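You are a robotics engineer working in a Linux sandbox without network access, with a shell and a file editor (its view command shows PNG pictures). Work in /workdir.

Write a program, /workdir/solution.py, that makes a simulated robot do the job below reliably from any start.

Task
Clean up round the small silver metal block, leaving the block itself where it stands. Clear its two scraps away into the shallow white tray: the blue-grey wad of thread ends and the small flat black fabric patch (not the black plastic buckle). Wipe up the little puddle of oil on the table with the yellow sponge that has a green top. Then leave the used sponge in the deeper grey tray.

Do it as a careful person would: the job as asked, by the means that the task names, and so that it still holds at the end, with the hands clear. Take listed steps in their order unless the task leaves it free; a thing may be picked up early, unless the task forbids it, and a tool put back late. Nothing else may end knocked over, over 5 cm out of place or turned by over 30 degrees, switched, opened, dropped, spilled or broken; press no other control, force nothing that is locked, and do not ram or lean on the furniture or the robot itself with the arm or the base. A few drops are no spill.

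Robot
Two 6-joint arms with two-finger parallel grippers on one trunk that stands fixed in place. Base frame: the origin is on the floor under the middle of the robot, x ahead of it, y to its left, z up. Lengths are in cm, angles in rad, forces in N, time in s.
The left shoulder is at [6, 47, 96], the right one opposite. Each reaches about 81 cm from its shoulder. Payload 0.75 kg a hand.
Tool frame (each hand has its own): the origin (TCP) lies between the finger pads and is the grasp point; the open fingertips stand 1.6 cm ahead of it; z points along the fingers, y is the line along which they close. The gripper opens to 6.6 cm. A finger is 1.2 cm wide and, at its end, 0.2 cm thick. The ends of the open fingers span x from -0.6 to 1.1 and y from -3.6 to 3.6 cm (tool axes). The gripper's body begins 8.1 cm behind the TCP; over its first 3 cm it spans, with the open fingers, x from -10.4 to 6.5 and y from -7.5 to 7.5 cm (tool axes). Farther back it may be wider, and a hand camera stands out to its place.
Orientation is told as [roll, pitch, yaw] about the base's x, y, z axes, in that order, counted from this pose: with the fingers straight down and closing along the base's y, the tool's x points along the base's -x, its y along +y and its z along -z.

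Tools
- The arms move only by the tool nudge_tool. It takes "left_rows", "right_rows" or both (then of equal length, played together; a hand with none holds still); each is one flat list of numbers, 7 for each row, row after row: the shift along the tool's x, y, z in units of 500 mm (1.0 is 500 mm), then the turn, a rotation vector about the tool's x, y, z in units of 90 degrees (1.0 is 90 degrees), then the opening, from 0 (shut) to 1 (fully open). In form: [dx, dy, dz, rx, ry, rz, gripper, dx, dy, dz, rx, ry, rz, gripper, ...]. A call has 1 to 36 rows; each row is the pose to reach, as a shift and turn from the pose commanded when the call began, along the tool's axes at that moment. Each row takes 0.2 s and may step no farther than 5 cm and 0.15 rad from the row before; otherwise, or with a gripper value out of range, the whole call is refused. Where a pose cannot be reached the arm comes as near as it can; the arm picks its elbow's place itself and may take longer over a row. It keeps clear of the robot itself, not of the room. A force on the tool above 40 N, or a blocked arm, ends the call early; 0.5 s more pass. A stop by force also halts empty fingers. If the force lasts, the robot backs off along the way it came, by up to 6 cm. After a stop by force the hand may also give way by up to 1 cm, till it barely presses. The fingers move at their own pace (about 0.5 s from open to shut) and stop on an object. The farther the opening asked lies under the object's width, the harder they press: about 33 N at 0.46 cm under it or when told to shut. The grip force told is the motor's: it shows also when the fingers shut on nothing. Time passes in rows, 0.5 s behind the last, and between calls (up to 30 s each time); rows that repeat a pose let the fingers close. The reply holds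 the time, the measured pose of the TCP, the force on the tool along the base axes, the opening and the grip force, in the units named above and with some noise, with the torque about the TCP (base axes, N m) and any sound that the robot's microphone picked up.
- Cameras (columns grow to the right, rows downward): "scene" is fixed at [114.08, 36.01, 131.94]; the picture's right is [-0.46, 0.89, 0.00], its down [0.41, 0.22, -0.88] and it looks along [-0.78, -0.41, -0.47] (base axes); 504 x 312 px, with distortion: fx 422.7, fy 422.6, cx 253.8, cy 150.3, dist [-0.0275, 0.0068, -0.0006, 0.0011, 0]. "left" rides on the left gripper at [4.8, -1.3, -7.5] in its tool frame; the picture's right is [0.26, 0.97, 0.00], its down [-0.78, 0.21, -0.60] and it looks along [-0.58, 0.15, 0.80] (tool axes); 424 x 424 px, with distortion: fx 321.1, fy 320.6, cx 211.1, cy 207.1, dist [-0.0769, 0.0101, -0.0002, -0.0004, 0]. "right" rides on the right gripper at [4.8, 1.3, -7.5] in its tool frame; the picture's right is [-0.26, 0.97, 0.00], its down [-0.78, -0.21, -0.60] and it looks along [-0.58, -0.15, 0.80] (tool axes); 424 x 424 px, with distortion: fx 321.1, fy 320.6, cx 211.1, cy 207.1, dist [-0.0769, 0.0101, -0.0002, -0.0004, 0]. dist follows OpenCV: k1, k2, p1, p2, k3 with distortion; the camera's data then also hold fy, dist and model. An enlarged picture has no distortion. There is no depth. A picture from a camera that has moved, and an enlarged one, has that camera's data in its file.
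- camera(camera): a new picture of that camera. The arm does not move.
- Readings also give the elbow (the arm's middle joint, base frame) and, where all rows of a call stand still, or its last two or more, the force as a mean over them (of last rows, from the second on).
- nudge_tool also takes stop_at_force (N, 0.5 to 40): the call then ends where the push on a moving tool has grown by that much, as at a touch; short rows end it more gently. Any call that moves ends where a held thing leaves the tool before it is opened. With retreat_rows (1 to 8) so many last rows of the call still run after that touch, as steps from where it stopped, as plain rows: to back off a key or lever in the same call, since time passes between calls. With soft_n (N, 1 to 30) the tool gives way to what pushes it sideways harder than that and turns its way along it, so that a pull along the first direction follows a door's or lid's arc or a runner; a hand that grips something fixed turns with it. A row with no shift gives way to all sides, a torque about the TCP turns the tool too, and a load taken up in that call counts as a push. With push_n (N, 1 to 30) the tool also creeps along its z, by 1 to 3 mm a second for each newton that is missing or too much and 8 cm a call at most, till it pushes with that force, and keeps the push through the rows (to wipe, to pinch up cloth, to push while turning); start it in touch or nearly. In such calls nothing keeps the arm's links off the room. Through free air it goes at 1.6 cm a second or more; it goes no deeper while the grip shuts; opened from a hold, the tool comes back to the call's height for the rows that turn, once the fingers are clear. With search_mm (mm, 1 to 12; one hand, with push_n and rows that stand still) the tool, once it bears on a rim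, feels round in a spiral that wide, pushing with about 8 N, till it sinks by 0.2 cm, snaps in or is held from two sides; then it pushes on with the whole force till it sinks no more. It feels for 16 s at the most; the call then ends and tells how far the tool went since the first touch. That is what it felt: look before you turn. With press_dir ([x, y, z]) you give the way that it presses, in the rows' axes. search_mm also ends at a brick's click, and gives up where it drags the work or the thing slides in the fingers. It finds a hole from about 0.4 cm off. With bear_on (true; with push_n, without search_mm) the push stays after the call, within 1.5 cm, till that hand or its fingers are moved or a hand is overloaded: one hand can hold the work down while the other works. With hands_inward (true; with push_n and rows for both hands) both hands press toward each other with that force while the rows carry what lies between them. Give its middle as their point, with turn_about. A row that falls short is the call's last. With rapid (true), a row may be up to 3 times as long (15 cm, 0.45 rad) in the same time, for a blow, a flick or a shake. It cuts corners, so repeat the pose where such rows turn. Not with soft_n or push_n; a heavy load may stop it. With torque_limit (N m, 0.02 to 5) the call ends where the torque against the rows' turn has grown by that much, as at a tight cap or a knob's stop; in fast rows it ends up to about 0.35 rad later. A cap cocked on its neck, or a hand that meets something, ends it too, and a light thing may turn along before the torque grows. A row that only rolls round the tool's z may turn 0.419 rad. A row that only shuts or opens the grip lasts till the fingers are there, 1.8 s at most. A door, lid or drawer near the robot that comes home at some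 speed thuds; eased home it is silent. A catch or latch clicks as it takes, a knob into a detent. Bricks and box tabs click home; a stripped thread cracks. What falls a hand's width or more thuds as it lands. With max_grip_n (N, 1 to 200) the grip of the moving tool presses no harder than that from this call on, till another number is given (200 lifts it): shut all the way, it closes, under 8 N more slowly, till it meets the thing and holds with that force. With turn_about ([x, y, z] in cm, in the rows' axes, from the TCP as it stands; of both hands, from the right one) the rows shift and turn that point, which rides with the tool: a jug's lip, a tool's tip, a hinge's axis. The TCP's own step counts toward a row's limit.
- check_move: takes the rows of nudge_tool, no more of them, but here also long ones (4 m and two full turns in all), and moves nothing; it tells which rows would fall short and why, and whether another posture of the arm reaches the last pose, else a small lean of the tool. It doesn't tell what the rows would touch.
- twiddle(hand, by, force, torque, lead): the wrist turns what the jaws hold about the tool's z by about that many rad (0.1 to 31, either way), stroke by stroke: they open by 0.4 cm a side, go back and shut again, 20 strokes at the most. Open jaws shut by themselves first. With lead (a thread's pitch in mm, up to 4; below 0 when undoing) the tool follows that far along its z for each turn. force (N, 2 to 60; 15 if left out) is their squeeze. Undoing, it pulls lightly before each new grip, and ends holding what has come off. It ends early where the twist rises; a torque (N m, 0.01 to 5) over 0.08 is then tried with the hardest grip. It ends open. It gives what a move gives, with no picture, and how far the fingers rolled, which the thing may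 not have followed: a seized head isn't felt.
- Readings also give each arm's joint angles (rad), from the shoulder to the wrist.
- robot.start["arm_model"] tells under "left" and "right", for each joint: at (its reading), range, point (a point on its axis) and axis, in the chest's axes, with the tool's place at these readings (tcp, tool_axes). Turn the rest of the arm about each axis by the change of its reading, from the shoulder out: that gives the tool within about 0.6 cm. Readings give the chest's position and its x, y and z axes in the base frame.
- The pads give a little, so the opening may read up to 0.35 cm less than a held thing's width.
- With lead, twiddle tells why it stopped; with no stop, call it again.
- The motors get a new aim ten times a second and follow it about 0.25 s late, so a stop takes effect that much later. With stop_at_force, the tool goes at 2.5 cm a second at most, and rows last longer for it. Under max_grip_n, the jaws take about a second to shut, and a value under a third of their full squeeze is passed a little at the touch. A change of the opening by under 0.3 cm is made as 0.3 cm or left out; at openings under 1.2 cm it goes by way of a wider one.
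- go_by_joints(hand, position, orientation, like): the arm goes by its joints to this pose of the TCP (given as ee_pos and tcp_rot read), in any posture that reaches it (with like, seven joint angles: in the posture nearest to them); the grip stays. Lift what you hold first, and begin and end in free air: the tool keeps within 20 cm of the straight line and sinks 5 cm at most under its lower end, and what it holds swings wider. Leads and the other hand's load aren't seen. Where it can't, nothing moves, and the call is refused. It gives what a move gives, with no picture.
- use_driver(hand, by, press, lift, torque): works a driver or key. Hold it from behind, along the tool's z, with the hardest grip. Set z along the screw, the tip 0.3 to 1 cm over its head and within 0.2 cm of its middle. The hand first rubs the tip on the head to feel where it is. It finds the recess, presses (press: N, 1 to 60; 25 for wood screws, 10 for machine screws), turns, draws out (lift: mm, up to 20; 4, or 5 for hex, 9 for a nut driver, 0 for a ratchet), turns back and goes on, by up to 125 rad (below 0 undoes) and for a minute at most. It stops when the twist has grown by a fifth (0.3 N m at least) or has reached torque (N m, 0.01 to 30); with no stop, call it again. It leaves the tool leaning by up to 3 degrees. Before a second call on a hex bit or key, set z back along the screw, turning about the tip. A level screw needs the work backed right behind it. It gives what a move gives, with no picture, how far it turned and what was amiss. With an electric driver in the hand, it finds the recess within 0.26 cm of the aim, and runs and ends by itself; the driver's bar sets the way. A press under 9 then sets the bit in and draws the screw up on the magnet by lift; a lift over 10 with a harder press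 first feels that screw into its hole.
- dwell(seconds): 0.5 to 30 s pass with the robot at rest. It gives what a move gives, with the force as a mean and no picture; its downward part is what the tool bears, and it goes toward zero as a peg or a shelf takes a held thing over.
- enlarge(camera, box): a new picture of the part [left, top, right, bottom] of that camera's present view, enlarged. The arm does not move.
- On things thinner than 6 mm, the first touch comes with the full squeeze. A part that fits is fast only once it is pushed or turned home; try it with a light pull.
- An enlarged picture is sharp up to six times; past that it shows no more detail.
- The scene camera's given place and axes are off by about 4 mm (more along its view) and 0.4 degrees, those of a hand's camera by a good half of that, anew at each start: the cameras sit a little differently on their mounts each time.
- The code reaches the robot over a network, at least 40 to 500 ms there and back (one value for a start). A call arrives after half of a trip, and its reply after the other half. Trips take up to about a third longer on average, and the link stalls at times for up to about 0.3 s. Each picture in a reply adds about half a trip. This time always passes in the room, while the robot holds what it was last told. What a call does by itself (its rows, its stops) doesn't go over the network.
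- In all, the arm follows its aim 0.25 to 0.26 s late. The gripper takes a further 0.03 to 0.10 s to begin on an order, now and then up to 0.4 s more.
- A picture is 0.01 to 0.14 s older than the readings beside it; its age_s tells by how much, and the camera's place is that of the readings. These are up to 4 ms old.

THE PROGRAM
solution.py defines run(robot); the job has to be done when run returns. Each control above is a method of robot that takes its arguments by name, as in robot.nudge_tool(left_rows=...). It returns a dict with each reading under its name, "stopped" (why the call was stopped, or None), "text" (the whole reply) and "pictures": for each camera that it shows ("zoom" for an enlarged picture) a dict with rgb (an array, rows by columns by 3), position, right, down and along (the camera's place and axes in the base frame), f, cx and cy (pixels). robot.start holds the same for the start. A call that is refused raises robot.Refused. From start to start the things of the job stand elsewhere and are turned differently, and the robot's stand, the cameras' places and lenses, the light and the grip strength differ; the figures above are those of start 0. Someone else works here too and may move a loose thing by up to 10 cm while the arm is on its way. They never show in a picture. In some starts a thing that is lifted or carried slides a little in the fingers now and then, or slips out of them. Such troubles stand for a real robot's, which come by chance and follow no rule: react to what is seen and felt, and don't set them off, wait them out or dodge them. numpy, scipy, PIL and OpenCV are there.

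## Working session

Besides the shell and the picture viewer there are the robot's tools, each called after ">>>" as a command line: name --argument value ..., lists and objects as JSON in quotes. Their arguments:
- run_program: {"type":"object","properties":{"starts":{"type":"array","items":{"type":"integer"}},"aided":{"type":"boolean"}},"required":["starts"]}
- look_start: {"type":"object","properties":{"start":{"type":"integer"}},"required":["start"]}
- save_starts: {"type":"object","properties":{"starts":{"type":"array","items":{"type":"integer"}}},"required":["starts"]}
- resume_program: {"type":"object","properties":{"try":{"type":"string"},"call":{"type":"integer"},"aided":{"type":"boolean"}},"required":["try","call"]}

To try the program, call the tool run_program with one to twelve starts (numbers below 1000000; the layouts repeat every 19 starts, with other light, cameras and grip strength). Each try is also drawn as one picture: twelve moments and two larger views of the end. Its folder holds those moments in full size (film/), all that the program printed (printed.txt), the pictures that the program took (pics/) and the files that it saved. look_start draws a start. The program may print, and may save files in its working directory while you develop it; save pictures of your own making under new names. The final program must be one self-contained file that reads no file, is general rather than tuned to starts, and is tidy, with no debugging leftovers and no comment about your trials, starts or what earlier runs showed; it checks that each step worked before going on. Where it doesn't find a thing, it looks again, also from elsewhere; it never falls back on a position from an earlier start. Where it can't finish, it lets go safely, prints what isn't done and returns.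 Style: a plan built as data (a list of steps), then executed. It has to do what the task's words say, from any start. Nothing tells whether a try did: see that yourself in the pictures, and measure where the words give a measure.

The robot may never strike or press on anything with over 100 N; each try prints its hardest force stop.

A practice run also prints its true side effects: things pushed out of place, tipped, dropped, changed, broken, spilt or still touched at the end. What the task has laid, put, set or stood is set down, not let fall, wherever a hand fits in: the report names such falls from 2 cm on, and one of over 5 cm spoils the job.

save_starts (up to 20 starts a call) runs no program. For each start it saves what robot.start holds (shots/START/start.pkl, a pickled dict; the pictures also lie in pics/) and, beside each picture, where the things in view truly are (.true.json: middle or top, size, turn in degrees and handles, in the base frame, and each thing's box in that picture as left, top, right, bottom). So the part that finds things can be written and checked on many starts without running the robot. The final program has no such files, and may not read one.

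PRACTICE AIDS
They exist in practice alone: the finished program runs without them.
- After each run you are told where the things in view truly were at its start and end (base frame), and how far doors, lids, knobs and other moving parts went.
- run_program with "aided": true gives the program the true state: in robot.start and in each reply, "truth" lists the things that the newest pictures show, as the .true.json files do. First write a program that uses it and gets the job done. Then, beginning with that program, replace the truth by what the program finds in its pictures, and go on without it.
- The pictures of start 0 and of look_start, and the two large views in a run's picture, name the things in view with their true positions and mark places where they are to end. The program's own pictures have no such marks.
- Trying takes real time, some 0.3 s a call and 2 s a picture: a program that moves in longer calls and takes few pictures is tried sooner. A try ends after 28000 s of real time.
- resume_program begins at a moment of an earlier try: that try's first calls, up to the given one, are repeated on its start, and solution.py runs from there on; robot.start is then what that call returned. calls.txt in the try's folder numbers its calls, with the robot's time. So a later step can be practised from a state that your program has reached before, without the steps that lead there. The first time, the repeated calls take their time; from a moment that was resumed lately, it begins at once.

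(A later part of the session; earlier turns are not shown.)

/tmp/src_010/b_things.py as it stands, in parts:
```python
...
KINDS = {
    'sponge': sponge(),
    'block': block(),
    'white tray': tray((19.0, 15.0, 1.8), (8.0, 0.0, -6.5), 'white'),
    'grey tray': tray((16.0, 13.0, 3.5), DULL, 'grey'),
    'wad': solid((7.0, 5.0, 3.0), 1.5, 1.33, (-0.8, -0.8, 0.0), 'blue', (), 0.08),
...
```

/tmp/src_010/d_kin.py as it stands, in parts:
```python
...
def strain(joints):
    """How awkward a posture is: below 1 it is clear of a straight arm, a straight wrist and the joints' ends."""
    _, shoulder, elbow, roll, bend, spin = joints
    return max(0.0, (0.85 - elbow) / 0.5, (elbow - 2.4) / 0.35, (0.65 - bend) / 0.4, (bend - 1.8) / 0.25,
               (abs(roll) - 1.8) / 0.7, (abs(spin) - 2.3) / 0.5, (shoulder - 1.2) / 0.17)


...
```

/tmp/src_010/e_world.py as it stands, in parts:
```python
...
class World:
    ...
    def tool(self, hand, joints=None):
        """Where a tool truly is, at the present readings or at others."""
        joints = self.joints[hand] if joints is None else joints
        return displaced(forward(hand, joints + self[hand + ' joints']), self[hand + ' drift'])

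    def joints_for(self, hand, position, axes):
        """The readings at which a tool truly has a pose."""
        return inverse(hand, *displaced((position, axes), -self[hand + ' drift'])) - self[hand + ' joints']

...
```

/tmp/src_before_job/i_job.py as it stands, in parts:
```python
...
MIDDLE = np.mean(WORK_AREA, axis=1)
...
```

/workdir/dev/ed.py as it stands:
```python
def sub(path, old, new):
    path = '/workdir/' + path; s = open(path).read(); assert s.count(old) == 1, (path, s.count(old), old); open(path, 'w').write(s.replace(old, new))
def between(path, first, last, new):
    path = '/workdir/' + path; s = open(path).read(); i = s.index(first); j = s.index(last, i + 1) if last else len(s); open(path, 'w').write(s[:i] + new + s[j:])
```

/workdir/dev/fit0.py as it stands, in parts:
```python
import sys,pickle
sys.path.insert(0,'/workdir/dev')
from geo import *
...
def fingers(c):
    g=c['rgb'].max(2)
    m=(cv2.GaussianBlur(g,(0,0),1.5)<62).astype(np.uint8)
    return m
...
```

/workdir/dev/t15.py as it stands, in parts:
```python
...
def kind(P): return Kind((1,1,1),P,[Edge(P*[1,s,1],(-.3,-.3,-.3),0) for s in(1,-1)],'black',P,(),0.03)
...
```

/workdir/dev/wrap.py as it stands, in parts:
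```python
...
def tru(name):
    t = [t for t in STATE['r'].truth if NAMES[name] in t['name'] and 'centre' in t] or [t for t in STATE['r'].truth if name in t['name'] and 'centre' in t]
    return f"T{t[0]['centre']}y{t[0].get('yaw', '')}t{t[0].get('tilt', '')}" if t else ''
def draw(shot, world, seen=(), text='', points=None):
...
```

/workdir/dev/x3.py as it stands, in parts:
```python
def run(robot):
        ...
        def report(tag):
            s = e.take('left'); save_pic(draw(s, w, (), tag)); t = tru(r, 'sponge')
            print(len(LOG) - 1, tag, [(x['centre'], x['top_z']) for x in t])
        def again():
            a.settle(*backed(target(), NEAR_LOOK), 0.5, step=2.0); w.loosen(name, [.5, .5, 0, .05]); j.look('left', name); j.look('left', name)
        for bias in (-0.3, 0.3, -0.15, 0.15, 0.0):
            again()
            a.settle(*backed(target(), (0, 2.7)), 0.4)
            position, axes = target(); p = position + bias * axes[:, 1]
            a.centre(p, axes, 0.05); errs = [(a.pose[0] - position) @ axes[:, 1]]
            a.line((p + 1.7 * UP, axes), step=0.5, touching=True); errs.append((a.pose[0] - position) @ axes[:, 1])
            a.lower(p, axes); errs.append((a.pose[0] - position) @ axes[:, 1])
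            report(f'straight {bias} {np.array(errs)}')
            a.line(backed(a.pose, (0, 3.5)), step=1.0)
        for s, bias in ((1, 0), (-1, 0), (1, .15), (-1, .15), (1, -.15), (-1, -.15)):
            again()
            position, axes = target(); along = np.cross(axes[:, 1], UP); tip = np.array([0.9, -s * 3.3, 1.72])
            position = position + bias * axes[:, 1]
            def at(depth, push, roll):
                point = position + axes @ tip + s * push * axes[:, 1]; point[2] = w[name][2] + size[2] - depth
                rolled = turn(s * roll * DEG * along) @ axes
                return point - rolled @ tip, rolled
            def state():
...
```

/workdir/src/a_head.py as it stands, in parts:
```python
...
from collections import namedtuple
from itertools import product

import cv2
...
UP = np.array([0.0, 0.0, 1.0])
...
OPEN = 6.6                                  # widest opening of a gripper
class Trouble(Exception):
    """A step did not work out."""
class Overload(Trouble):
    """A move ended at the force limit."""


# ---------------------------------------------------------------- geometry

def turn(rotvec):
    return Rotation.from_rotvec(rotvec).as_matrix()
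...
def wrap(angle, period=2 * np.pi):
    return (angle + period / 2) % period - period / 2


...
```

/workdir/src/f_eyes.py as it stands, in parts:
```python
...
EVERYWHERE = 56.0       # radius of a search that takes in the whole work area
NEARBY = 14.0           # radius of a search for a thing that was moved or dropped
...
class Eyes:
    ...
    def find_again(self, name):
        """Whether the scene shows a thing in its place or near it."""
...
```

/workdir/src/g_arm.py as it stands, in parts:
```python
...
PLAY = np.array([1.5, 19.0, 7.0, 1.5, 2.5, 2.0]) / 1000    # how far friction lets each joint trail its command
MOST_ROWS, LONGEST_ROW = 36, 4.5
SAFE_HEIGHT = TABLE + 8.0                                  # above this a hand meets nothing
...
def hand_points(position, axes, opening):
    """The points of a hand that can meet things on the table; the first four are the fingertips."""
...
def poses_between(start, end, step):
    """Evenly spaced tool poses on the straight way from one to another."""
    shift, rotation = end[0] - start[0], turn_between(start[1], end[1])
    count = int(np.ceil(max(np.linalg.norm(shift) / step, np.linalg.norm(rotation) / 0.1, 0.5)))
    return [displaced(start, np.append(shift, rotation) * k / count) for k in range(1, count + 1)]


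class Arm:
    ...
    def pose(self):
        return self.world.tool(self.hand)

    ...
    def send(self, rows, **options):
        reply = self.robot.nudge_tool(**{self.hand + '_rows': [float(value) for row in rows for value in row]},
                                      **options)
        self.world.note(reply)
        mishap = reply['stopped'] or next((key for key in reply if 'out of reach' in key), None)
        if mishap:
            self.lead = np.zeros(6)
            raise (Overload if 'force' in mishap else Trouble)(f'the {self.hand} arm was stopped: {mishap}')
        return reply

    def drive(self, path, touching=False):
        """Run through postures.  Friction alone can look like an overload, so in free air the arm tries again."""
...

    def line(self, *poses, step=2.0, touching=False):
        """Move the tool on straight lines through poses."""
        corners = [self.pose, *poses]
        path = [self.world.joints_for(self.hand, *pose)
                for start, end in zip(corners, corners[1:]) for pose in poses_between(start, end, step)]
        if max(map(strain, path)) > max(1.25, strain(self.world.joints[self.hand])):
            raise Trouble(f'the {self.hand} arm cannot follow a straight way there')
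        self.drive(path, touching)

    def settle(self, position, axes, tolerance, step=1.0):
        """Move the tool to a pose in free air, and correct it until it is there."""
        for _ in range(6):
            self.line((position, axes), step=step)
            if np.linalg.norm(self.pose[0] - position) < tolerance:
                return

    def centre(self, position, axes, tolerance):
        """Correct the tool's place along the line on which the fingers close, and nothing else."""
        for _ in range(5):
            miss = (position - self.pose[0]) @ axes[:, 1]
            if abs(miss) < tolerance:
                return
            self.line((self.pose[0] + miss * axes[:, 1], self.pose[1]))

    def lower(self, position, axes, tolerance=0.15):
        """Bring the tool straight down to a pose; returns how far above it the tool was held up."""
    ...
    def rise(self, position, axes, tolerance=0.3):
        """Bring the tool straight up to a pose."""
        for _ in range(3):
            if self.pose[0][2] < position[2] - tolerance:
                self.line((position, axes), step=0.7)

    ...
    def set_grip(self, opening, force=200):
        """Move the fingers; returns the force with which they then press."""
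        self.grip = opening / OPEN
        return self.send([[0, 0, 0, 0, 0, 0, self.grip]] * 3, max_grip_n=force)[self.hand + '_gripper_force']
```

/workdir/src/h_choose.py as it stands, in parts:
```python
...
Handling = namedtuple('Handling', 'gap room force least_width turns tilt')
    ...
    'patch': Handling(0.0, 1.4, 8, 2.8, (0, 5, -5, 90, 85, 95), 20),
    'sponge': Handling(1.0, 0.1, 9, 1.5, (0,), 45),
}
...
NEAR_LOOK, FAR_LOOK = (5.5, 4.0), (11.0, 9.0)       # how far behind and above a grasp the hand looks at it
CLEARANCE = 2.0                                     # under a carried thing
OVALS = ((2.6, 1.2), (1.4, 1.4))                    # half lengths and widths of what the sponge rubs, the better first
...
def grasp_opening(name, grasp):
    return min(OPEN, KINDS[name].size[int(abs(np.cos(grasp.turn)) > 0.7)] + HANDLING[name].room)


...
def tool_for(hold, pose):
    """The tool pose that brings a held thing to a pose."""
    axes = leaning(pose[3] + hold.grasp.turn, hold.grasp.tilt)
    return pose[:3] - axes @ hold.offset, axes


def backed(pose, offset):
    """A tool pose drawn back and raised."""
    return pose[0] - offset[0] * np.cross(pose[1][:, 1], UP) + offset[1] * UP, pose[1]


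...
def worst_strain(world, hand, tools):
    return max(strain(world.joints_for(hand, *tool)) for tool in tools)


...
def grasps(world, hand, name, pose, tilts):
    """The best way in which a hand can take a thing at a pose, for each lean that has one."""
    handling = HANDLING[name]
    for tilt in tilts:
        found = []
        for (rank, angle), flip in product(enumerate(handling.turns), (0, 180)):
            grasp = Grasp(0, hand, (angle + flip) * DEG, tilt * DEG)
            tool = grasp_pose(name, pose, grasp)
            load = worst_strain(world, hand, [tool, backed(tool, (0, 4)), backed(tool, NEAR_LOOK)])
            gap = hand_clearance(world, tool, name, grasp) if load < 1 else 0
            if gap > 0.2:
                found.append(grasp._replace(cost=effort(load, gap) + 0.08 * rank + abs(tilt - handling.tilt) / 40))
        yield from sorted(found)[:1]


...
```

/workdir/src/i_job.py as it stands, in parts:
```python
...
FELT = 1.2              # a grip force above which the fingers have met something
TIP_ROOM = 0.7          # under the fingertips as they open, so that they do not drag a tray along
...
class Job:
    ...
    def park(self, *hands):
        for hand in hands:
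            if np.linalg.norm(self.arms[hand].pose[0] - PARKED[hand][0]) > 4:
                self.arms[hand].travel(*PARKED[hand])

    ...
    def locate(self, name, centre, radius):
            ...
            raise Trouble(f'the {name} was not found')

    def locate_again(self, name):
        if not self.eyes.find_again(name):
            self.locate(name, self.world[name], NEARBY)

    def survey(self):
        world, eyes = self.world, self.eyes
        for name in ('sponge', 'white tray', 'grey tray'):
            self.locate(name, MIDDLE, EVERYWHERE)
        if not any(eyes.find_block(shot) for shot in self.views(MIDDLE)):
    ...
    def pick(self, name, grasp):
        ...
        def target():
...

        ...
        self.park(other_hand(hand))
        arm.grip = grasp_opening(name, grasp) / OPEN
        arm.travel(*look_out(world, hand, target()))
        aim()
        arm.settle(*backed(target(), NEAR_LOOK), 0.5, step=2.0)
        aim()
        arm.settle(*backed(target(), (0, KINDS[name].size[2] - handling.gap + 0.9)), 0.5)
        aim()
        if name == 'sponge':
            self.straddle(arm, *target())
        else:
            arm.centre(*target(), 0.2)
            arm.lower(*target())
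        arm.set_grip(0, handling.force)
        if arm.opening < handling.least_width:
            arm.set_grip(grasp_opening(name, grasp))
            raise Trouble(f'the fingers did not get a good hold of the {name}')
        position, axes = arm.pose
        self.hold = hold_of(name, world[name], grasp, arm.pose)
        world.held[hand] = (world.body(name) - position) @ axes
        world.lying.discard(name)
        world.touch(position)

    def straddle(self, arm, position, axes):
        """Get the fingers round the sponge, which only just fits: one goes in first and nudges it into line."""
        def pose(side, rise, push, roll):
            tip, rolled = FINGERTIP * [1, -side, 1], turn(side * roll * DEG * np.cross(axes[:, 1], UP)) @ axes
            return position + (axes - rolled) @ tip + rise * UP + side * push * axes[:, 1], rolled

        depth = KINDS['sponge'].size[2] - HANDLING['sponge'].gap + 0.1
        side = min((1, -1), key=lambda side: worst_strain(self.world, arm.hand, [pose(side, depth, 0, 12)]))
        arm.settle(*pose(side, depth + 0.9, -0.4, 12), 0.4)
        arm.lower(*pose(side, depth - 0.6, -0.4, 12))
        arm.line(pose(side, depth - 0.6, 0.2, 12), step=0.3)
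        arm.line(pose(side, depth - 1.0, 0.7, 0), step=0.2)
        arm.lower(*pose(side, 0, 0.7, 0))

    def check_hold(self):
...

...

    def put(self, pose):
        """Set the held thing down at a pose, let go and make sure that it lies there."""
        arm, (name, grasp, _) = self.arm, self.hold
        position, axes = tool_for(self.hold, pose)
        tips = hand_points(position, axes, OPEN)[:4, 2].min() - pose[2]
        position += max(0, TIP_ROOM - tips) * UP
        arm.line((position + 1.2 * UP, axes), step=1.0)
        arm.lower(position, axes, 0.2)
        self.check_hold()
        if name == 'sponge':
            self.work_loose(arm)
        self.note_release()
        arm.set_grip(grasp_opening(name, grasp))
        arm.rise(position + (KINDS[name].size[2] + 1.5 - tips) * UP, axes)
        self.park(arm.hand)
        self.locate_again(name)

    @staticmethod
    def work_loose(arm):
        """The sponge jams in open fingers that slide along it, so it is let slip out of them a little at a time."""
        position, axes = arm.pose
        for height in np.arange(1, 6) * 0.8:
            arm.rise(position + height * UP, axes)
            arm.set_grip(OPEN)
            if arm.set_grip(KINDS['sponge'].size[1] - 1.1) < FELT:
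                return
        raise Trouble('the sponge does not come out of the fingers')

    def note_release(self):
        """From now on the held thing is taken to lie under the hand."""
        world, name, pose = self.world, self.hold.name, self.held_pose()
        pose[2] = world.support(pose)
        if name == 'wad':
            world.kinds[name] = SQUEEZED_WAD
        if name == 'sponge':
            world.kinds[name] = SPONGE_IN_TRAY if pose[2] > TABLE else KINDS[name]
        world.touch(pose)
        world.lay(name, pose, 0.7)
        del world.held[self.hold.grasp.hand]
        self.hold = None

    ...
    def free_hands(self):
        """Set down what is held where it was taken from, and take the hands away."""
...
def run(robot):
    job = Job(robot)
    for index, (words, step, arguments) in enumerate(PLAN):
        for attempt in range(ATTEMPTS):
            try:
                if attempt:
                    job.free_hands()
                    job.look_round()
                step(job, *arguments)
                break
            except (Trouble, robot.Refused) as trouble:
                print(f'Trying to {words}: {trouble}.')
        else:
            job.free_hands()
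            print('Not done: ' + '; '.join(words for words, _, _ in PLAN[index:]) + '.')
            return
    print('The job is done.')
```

```bash
cd /workdir && cat > /tmp/e5.py <<'E'
import sys; sys.path.insert(0,'/workdir/dev')
from ed import *
sub('src/a_head.py', '''    """A move ended at the force limit."""
''', '''    """A move ended at the force limit."""


class Slip(Trouble):
    """A move ended because a held thing left the fingers."""
''')
sub('src/a_head.py', "from itertools import product\n", "from contextlib import suppress\nfrom itertools import product\n")
sub('src/g_arm.py', "            raise (Overload if 'force' in mishap else Trouble)(f'the {self.hand} arm was stopped: {mishap}')\n",
"""            kind = Slip if 'left the tool' in mishap else Overload if 'force' in mishap else Trouble
            raise kind(f'the {self.hand} arm was stopped: {mishap}')
""")
between('src/g_arm.py', "    def line(self", "    def settle(", '''    def line(self, *poses, step=2.0, touching=False):
        """Move the tool on straight lines through poses; where the arm cannot, it goes by its joints instead."""
        corners, start = [self.pose, *poses], self.world.joints[self.hand]
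        path = [self.world.joints_for(self.hand, *pose)
                for first, second in zip(corners, corners[1:]) for pose in poses_between(first, second, step)]
        if max(map(strain, path)) > max(1.25, strain(start)):
            path = np.linspace(start, np.clip(path[-1], *JOINT_RANGE), len(path) + 2)[1:]
        self.drive(path, touching)

''')
sub('src/g_arm.py', "MOST_ROWS, LONGEST_ROW", "JOINT_RANGE = np.array([(-3.0, 3.0), (-1.0, 1.4), (0.25, 2.8), (-2.6, 2.6), (0.15, 2.1), (-2.9, 2.9)]).T\nMOST_ROWS, LONGEST_ROW")
sub('src/h_choose.py', "'sponge': Handling(1.0, 0.1, 9, 1.5,", "'sponge': Handling(1.0, 0.1, 9, 2.5,")
sub('src/h_choose.py', """            load = worst_strain(world, hand, [tool, backed(tool, (0, 4)), backed(tool, NEAR_LOOK)])
""", """            beside = [(tool[0] + side * NUDGE * tool[1][:, 1] + UP, tool[1]) for side in (1, -1) if name == 'sponge']
            load = worst_strain(world, hand, [tool, backed(tool, (0, 4)), backed(tool, NEAR_LOOK), *beside])
""")
sub('src/h_choose.py', "CLEARANCE = 2.0 ", "NUDGE = 0.7                                         # how far a finger pushes the sponge into line\nCLEARANCE = 2.0 ")
between('src/i_job.py', "        if name == 'sponge':\n            self.straddle", "        position, axes = arm.pose\n        self.hold = hold_of", '''        if name == 'sponge':
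            self.straddle(arm, *target())
        else:
            arm.centre(*target(), 0.2)
        if arm.lower(*target(), sideways=name != 'sponge') < 0.8:
            arm.set_grip(0, handling.force)
        if not handling.least_width < arm.opening < grasp_opening(name, grasp) - 0.3:
            self.withdraw(name, grasp)
            raise Trouble(f'the fingers did not get a good hold of the {name}')
''')
sub('src/i_job.py', """        if name == 'sponge':
            self.straddle(arm, *target())
        else:
            arm.centre(*target(), 0.2)
        if arm.lower(*target(), sideways=name != 'sponge') < 0.8:
""", """        position, axes = target()
        if name == 'sponge':
            position = self.straddle(arm, position, axes)
        else:
            arm.centre(position, axes, 0.2)
        if arm.lower(position, axes) < 0.8:
""")
sub('src/i_job.py', '''        """Get the fingers round the sponge, which only just fits: one goes in first and nudges it into line."""
''', '''        """Get the fingertips round the sponge, which only just fits, and return the grasp's new position.

        One finger goes in first and nudges the sponge into line; then the other rolls in.
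        """
''')
sub('src/i_job.py', """        arm.line(pose(side, depth - 1.0, 0.7, 0), step=0.2)
        arm.lower(*pose(side, 0, 0.7, 0))
""", """        arm.line(pose(side, depth - 1.0, NUDGE, 0), step=0.2)
        return pose(side, 0, NUDGE, 0)[0]
""")
between('src/i_job.py', "    def put(self, pose):", "    def note_release", '''    def put(self, pose):
        """Set the held thing down at a pose, let go and make sure that it lies there."""
        arm, (name, grasp, _) = self.arm, self.hold
        position, axes = tool_for(self.hold, pose)
        position += max(0, pose[2] + TIP_ROOM - hand_points(position, axes, OPEN)[:4, 2].min()) * UP
        arm.line((position + 1.2 * UP, axes), step=1.0)
        arm.lower(position, axes, 0.2)
        self.check_hold()
        self.withdraw(name, grasp)
        self.note_release()
        self.park(arm.hand)
        self.locate_again(name)

    def withdraw(self, name, grasp):
        """Open the fingers and lift them off a thing."""
        arm = self.arms[grasp.hand]
        position, axes = arm.pose
        if name == 'sponge':
            self.work_loose(arm, position, axes)
        with suppress(Slip):
            arm.set_grip(grasp_opening(name, grasp))
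        with suppress(Slip):
            arm.rise(position + (KINDS[name].size[2] + 0.7) * UP, axes)

    @staticmethod
    def work_loose(arm, position, axes):
        """The sponge jams in open fingers that slide along it, so it is let slip out of them a little at a time."""
        for height in np.arange(1, 6) * 0.8:
            with suppress(Slip):
                arm.rise(position + height * UP, axes)
                arm.set_grip(OPEN)
                if arm.set_grip(KINDS['sponge'].size[1] - 1.1) < FELT:
                    return
        raise Trouble('the sponge does not come out of the fingers')

''')
sub('src/i_job.py', """        if not self.eyes.find_again(name):
            self.locate(name, self.world[name], NEARBY)

    def survey""", """        if not self.eyes.find_again(name):
            try:
                self.locate(name, self.world[name], NEARBY)
            except Trouble:
                self.locate(name, MIDDLE, EVERYWHERE)

    def survey""")
sub('src/i_job.py', """        else:
            job.free_hands()
            print(""", """        else:
            with suppress(Trouble, robot.Refused):
                job.free_hands()
            print(""")
sub('dev/wrap.py', """    return f"T{t[0]['centre']}y{t[0].get('yaw', '')}t{t[0].get('tilt', '')}" if t else ''""",
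"""    if t and 'corners' in t[0]:
        c = np.array(t[0]['corners']); d = c[:, None] - c[None]; k = np.argsort(np.linalg.norm(d[0], axis=1))[2]
        return f"T{t[0]['centre']}y{np.degrees(np.arctan2(d[0, k, 1], d[0, k, 0])):.0f}^{t[0]['top_z']}"
    return f"T{t[0]['centre']}y{t[0].get('yaw', '')}t{t[0].get('tilt', '')}" if t else ''""")
E
python3 /tmp/e5.py && dev/build.sh dev/wrap.py && sed -n 1,60p dev/t18.py
```

```text
1578 solution.py
from lib import *
class Dry(Job):
    def __init__(s,w,oil):
        s.world=w;s.puddle=oil;s.hold=None;s.out=''
        s.arms={h:type('A',(),{'hand':h}) for h in SHOULDERS}
    def held_pose(s): return s.at
    def pick(s,name,g):
        w=s.world
        if g is None: raise Trouble('no grasp')
        s.hold=first_hold(w,name,g);w.lying.discard(name);s.at=w[name];tl=grasp_pose(name,w[name],g)
        s.out+=f'\n   {name} {g.hand[0]} c{g.cost:.1f} az{wrap(w[name][3]+g.turn)/DEG:.0f} t{g.tilt/DEG:.0f} st{worst_strain(w,g.hand,[tl,backed(tl,(0,4)),backed(tl,NEAR_LOOK)]):.2f} gap{hand_clearance(w,tl,name,g):.1f} '
    def carry(s,ways):
        w,hold=s.world,s.hold;way=best_way(w,hold,s.at,ways);q=way.poses[0];P=carry_path(w,hold,s.at,q);tl=[tool_for(hold,p) for p in way.poses]
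        z=(P[0][0]+P[0][1]@hold.offset)[2]-80;s.at=way.poses[-1]
        s.out+=f'-> c{way.cost:.1f} ({q[0]:.0f},{q[1]:.0f}) az{wrap(q[3]+hold.grasp.turn)/DEG:.0f} h{z:.1f} st{worst_strain(w,hold.grasp.hand,P+tl):.2f} gap{min(hand_clearance(w,t,hold.name,hold.grasp) for t in tl):.1f} '
        if len(tl)>1: s.out+=f'oval{np.linalg.norm(way.poses[0]-way.poses[6])/2:.1f} '
        return way
    def put(s,pose): s.world.lay(s.hold.name,pose,.1);s.hold=None
def dry(i,T=None):
    st=pickle.load(open(f'shots/{i}/start.pkl','rb'));T=T or start_truth(i);w=World(st)
    T.setdefault('white tray',np.array([55,-32,80,0.]))
    for n,p in T.items(): w.lay(n,p,.1)
    t=time.time();oil=np.array([[60,T['block'][1]+12,80.]])+ring(5,4.4,2,0);j=Dry(w,oil)
    try:
        for name in CARRIED:
            tray=HOMES[name];hand=j.hand_for(tray)
            if name=='sponge':
                ways=wiping_ways(w,oil);j.take(name,[(hand,[ways,tray_ways(w,name,tray)]),(other_hand(hand),[ways])]);j.carry(ways)
            j.take(name,[(hand,[tray_ways(w,name,tray)])]);q=j.carry(tray_ways(w,name,tray)).poses[0];j.put(q)
            j.out+=f'm{margin_in(w,name,q,tray):.1f} r{room_round(w,name,q,[tray]):.1f}'
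    except Trouble as e: j.out+=f' FAIL {e}'
    print(i%19,j.out.replace('\n   patch',' | patch').replace('\n   wad','wad'),round(time.time()-t,1),flush=True)
if __name__=='__main__':
    for i in ([int(a) for a in sys.argv[1:]] or range(19,38)): dry(i)
```

```bash
cd /workdir && sed -i 's/def carry(s,ways):/def carry_to_best(s,ways):/; s/        return way$/        return way.poses/; s/j.carry(ways)/j.carry_to_best(ways)/; s/q=j.carry(tray_ways(w,name,tray)).poses\[0\]/q=j.carry_to_best(tray_ways(w,name,tray))[0]/' dev/t18.py && (python3 dev/t18.py $(seq 19 28) > /tmp/a.txt & python3 dev/t18.py $(seq 29 37) > /tmp/b.txt; wait; cat /tmp/a.txt /tmp/b.txt)
```

```text
0 wad r c1.2 az10 t45 st0.40 gap1.9 -> c0.7 (56,-29) az-11 h4.8 st0.37 gap1.2 m2.2 r12.8 | patch r c1.3 az5 t30 st0.30 gap1.0 -> c0.9 (55,-36) az74 h5.3 st0.27 gap0.9 m1.9 r2.1
   sponge r c0.7 az46 t25 st0.12 gap2.0 -> c0.1 (44,-3) az75 h2.0 st0.00 gap2.0 
   sponge l c2.0 az-105 t40 st0.15 gap2.0 -> c1.3 (57,6) az-50 h2.0 st0.53 gap1.5 oval2.6 -> c0.5 (47,25) az16 h5.5 st0.70 gap1.0 m2.6 r28.4 14.7
1 wad r c1.2 az10 t45 st0.40 gap1.9 -> c0.7 (59,-33) az-70 h4.8 st0.37 gap1.3 m1.9 r16.7 | patch r c0.7 az0 t35 st0.16 gap1.0 -> c0.3 (51,-34) az-20 h5.3 st0.34 gap1.0 m2.0 r2.6
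   sponge r c0.5 az53 t35 st0.34 gap2.0 -> c0.1 (47,3) az75 h2.0 st0.08 gap2.0 
   sponge l c1.6 az-105 t40 st0.00 gap2.0 -> c1.3 (57,6) az-50 h2.0 st0.53 gap1.5 oval2.6 -> c0.2 (52,29) az-93 h5.5 st0.22 gap1.0 m2.6 r29.3 12.9
2 wad r c1.2 az10 t45 st0.40 gap1.9 -> c0.7 (57,-33) az-42 h4.8 st0.37 gap1.2 m2.2 r15.9 | patch r c1.0 az5 t30 st0.30 gap1.0 -> c0.6 (64,-30) az43 h4.2 st0.25 gap1.0 m1.9 r2.1
   sponge l c1.5 az-21 t40 st0.15 gap2.0 -> c1.0 (56,4) az-20 h2.0 st0.66 gap1.5 oval2.6 -> c0.4 (50,23) az72 h5.5 st0.00 gap1.0 m2.6 r23.2 11.7
3 wad r c1.1 az10 t45 st0.40 gap1.9 -> c0.6 (68,-28) az-11 h4.8 st0.37 gap1.2 m2.2 r11.9 | patch r c0.7 az5 t30 st0.30 gap1.0 -> c0.3 (67,-35) az-6 h5.3 st0.27 gap1.0 m2.0 r2.2
   sponge l c1.6 az11 t40 st0.00 gap2.0 -> c1.1 (61,2) az-30 h2.0 st0.57 gap1.5 oval2.6 -> c0.3 (59,23) az-60 h5.5 st0.63 gap1.0 m2.6 r23.2 10.1
4 wad r c0.9 az10 t50 st0.30 gap1.4 -> c0.4 (63,-25) az-27 h4.8 st0.17 gap1.4 m2.4 r8.5 | patch r c0.6 az0 t35 st0.16 gap1.0 -> c0.2 (57,-31) az-37 h5.3 st0.14 gap1.0 m2.4 r3.5
   sponge l c1.9 az-31 t40 st0.53 gap2.0 -> c0.9 (56,5) az-30 h2.0 st0.57 gap1.5 oval2.6 -> c0.5 (48,24) az-106 h5.5 st0.55 gap1.0 m2.6 r25.4 10.4
5 wad r c1.1 az10 t50 st0.30 gap1.4 -> c0.6 (54,-27) az-12 h4.8 st0.26 gap1.9 m2.1 r11.7 | patch r c1.3 az5 t30 st0.30 gap1.0 -> c0.9 (62,-30) az-7 h5.3 st0.27 gap1.0 m1.4 r1.8
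   sponge l c2.0 az-70 t40 st0.48 gap2.0 -> c1.1 (57,6) az-50 h2.0 st0.53 gap1.5 oval2.6 -> c0.5 (57,27) az21 h5.5 st0.57 gap1.0 m2.6 r27.6 12.4
6 wad r c1.2 az10 t45 st0.40 gap1.9 -> c0.7 (59,-33) az-70 h4.8 st0.37 gap1.3 m1.9 r16.7 | patch r c0.7 az0 t35 st0.16 gap1.0 -> c0.3 (51,-34) az-20 h5.3 st0.34 gap1.0 m2.0 r2.6
   sponge l c2.3 az-44 t35 st0.57 gap2.0 -> c1.4 (58,5) az-40 h2.0 st0.54 gap1.5 oval1.4 -> c0.2 (53,21) az14 h5.5 st0.11 gap1.7 m2.6 r23.2 10.9
7 wad r c0.9 az10 t50 st0.30 gap1.4 -> c0.3 (49,-24) az-18 h4.8 st0.19 gap1.4 m2.4 r10.8 | patch r c0.5 az0 t35 st0.16 gap1.0 -> c0.1 (45,-31) az-28 h5.3 st0.14 gap1.0 m2.4 r3.5
   sponge r c4.3 az27 t50 st0.80 gap2.0 -> c3.0 (60,4) az30 h2.0 st0.83 gap1.1 oval1.4 -> c0.7 (47,0) az0 h2.0 st0.68 gap2.0 
   sponge l c0.5 az0 t40 st0.00 gap2.0 -> c0.4 (49,21) az78 h5.5 st0.20 gap1.0 m2.6 r21.8 12.1
8 wad r c0.8 az0 t45 st0.09 gap1.9 -> c0.5 (55,-33) az-21 h4.8 st0.14 gap1.2 m2.2 r12.1 | patch r c0.8 az0 t20 st0.37 gap1.0 -> c0.7 (54,-40) az-1 h5.3 st0.34 gap1.0 m2.2 r2.0
   sponge r c2.3 az-43 t40 st0.29 gap2.0 -> c2.1 (59,-3) az40 h4.2 st0.69 gap1.0 oval1.4 -> c0.7 (44,-6) az-15 h2.0 st0.35 gap2.0 
   sponge l c0.2 az-15 t40 st0.15 gap2.0 -> c0.1 (46,9) az-4 h5.5 st0.18 gap1.0 m2.6 r16.9 15.1
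9 wad r c1.1 az10 t50 st0.30 gap1.4 -> c0.5 (61,-27) az-16 h4.8 st0.19 gap1.1 m2.5 r11.1 | patch r c0.7 az0 t35 st0.16 gap1.0 -> c0.3 (58,-34) az-16 h5.3 st0.38 gap1.0 m2.2 r2.4
   sponge l c1.7 az4 t45 st0.00 gap2.0 -> c0.9 (61,3) az-20 h2.0 st0.53 gap1.5 oval2.6 -> c0.9 (53,29) az74 h5.5 st0.45 gap1.0 m1.7 r28.8 11.2
10 wad r c1.1 az10 t50 st0.30 gap1.4 -> c0.6 (53,-24) az-22 h4.8 st0.17 gap1.4 m2.4 r9.3 | patch r c1.2 az5 t30 st0.30 gap1.0 -> c0.8 (59,-30) az-27 h5.3 st0.27 gap1.0 m1.4 r2.0
   sponge l c1.5 az7 t45 st0.00 gap2.0 -> c0.9 (61,3) az-20 h2.0 st0.53 gap1.5 oval2.6 -> c0.7 (48,28) az30 h5.5 st0.45 gap1.0 m1.6 r30.2 13.0
11 wad r c1.0 az10 t50 st0.30 gap1.4 -> c0.5 (46,-22) az-3 h4.8 st0.32 gap1.1 m2.5 r10.1 | patch r c1.2 az0 t40 st0.00 gap1.0 -> c0.7 (45,-29) az-3 h5.3 st0.58 gap1.0 m2.2 r2.4
   sponge l c3.4 az-76 t35 st0.13 gap2.0 -> c2.7 (58,5) az-50 h5.5 st0.60 gap0.5 oval1.4 -> c0.4 (55,20) az46 h5.5 st0.17 gap1.7 m2.6 r19.9 12.8
12 wad r c0.8 az0 t45 st0.09 gap1.9 -> c0.5 (52,-33) az-25 h4.8 st0.06 gap1.7 m2.1 r12.9 | patch r c0.9 az0 t25 st0.09 gap1.0 -> c0.7 (60,-37) az-15 h5.3 st0.07 gap1.0 m1.4 r2.0
   sponge r c2.1 az125 t45 st0.46 gap1.6 -> c1.8 (61,-2) az20 h2.0 st0.68 gap1.5 oval1.4 -> c0.6 (47,0) az0 h2.0 st0.60 gap2.0 
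   sponge l c0.3 az0 t40 st0.00 gap2.0 -> c0.1 (58,20) az30 h5.5 st0.01 gap1.0 m2.6 r25.1 14.9
13 wad r c0.9 az10 t50 st0.30 gap1.4 -> c0.3 (51,-24) az-20 h4.8 st0.18 gap1.1 m2.4 r9.8 | patch r c0.5 az0 t35 st0.16 gap1.0 -> c0.1 (46,-30) az-30 h5.3 st0.14 gap1.0 m2.4 r3.5
   sponge l c1.7 az-5 t40 st0.39 gap2.0 -> c1.0 (56,5) az-30 h3.1 st0.57 gap1.5 oval2.6 -> c0.4 (52,30) az-69 h5.5 st0.68 gap1.0 m2.6 r31.0 11.6
14 wad r c0.7 az0 t45 st0.09 gap1.9 -> c0.5 (49,-31) az-21 h4.8 st0.06 gap1.2 m2.5 r12.4 | patch r c0.5 az0 t20 st0.37 gap1.0 -> c0.4 (46,-38) az-11 h5.3 st0.44 gap1.0 m2.2 r2.4
   sponge l c3.0 az-69 t45 st0.62 gap2.0 -> c1.9 (58,0) az-50 h2.0 st0.67 gap1.5 oval1.4 -> c0.6 (49,26) az-95 h5.5 st0.37 gap1.0 m1.7 r32.0 13.2
15 wad r c1.2 az10 t50 st0.30 gap1.4 -> c0.7 (58,-31) az-43 h4.8 st0.17 gap1.9 m2.1 r13.9 | patch r c1.3 az0 t35 st0.16 gap1.0 -> c0.9 (52,-25) az-63 h4.2 st0.12 gap1.0 m1.4 r2.2
   sponge l c1.5 az-89 t40 st0.00 gap2.0 -> c1.2 (57,6) az-50 h2.0 st0.53 gap1.5 oval2.6 -> c0.2 (47,29) az-72 h5.5 st0.35 gap1.0 m2.6 r30.8 12.7
16 wad r c1.2 az20 t40 st0.51 gap1.9 -> c0.5 (65,-23) az45 h4.8 st0.47 gap1.9 m2.4 r6.9 | patch r c0.5 az5 t30 st0.30 gap1.0 -> c0.1 (69,-30) az20 h5.3 st0.27 gap1.0 m2.6 r3.2
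   sponge l c1.6 az2 t40 st0.00 gap2.0 -> c1.1 (61,2) az-30 h2.0 st0.57 gap1.5 oval2.6 -> c0.3 (56,27) az-61 h5.5 st0.63 gap1.0 m2.6 r27.0 9.8
17 wad r c1.2 az10 t45 st0.40 gap1.9 -> c0.7 (59,-33) az-70 h4.8 st0.37 gap1.3 m1.9 r16.7 | patch r c0.7 az0 t35 st0.16 gap1.0 -> c0.3 (51,-34) az-20 h5.3 st0.34 gap1.0 m2.0 r2.6
   sponge l c1.6 az-13 t40 st0.25 gap2.0 -> c1.0 (56,5) az-30 h2.0 st0.57 gap1.5 oval2.6 -> c0.5 (47,28) az-72 h5.5 st0.73 gap1.0 m2.6 r30.3 11.3
18 wad r c1.2 az10 t45 st0.40 gap1.9 -> c0.7 (59,-33) az-70 h4.8 st0.37 gap1.3 m1.9 r16.7 | patch r c0.7 az0 t35 st0.16 gap1.0 -> c0.3 (51,-34) az-20 h5.3 st0.34 gap1.0 m2.0 r2.6
   sponge l c2.3 az-59 t35 st0.52 gap2.0 -> c1.5 (58,5) az-40 h2.0 st0.54 gap1.5 oval1.4 -> c0.3 (47,24) az-96 h5.5 st0.11 gap1.7 m2.6 r25.1 11.9
```

```bash
cd /workdir; ls; ls src dev runs; wc -l src/*.py solution.py; cat dev/build.sh
```

```text
dev
pics
runs
shots
solution.py
src
start0
dev:
D.pkl
base.py
build.sh
e1.py
e2.py
e3.py
ed.py
err_003_start0.pkl
err_003_start7.pkl
ex_sponge.py
fit0.py
geo.py
lib.py
q.py
sheet.py
t1.py
t10.py
t11.py
t12.py
t13.py
t14.py
t15.py
t16.py
t17.py
t18.py
t19.py
t2.py
t20.py
t21.py
t22.py
t3.py
t4.py
t5.py
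t6.py
t7.py
t8.py
t9.py
wrap.py
x1.py
x2.py
x3.py

runs:
002_start0
003_start0
003_start7
004_start7
006_start2
007_start2
008_start2
009_start2
010_start0
010_start11
010_start7
010_start8
011_start0
011_start11

src:
a_head.py
b_things.py
c_shot.py
d_kin.py
e_world.py
f_eyes.py
g_arm.py
h_choose.py
i_job.py
    90 src/a_head.py
    68 src/b_things.py
   204 src/c_shot.py
    68 src/d_kin.py
   182 src/e_world.py
   180 src/f_eyes.py
   153 src/g_arm.py
   205 src/h_choose.py
   339 src/i_job.py
  1578 solution.py
  3067 total
#!/bin/bash
# usage: build.sh [extra files]
cd /workdir; cat src/[a-z]_*.py "$@" > solution.py; python3 -c "import ast;ast.parse(open('/workdir/solution.py').read())"; wc -l solution.py
```

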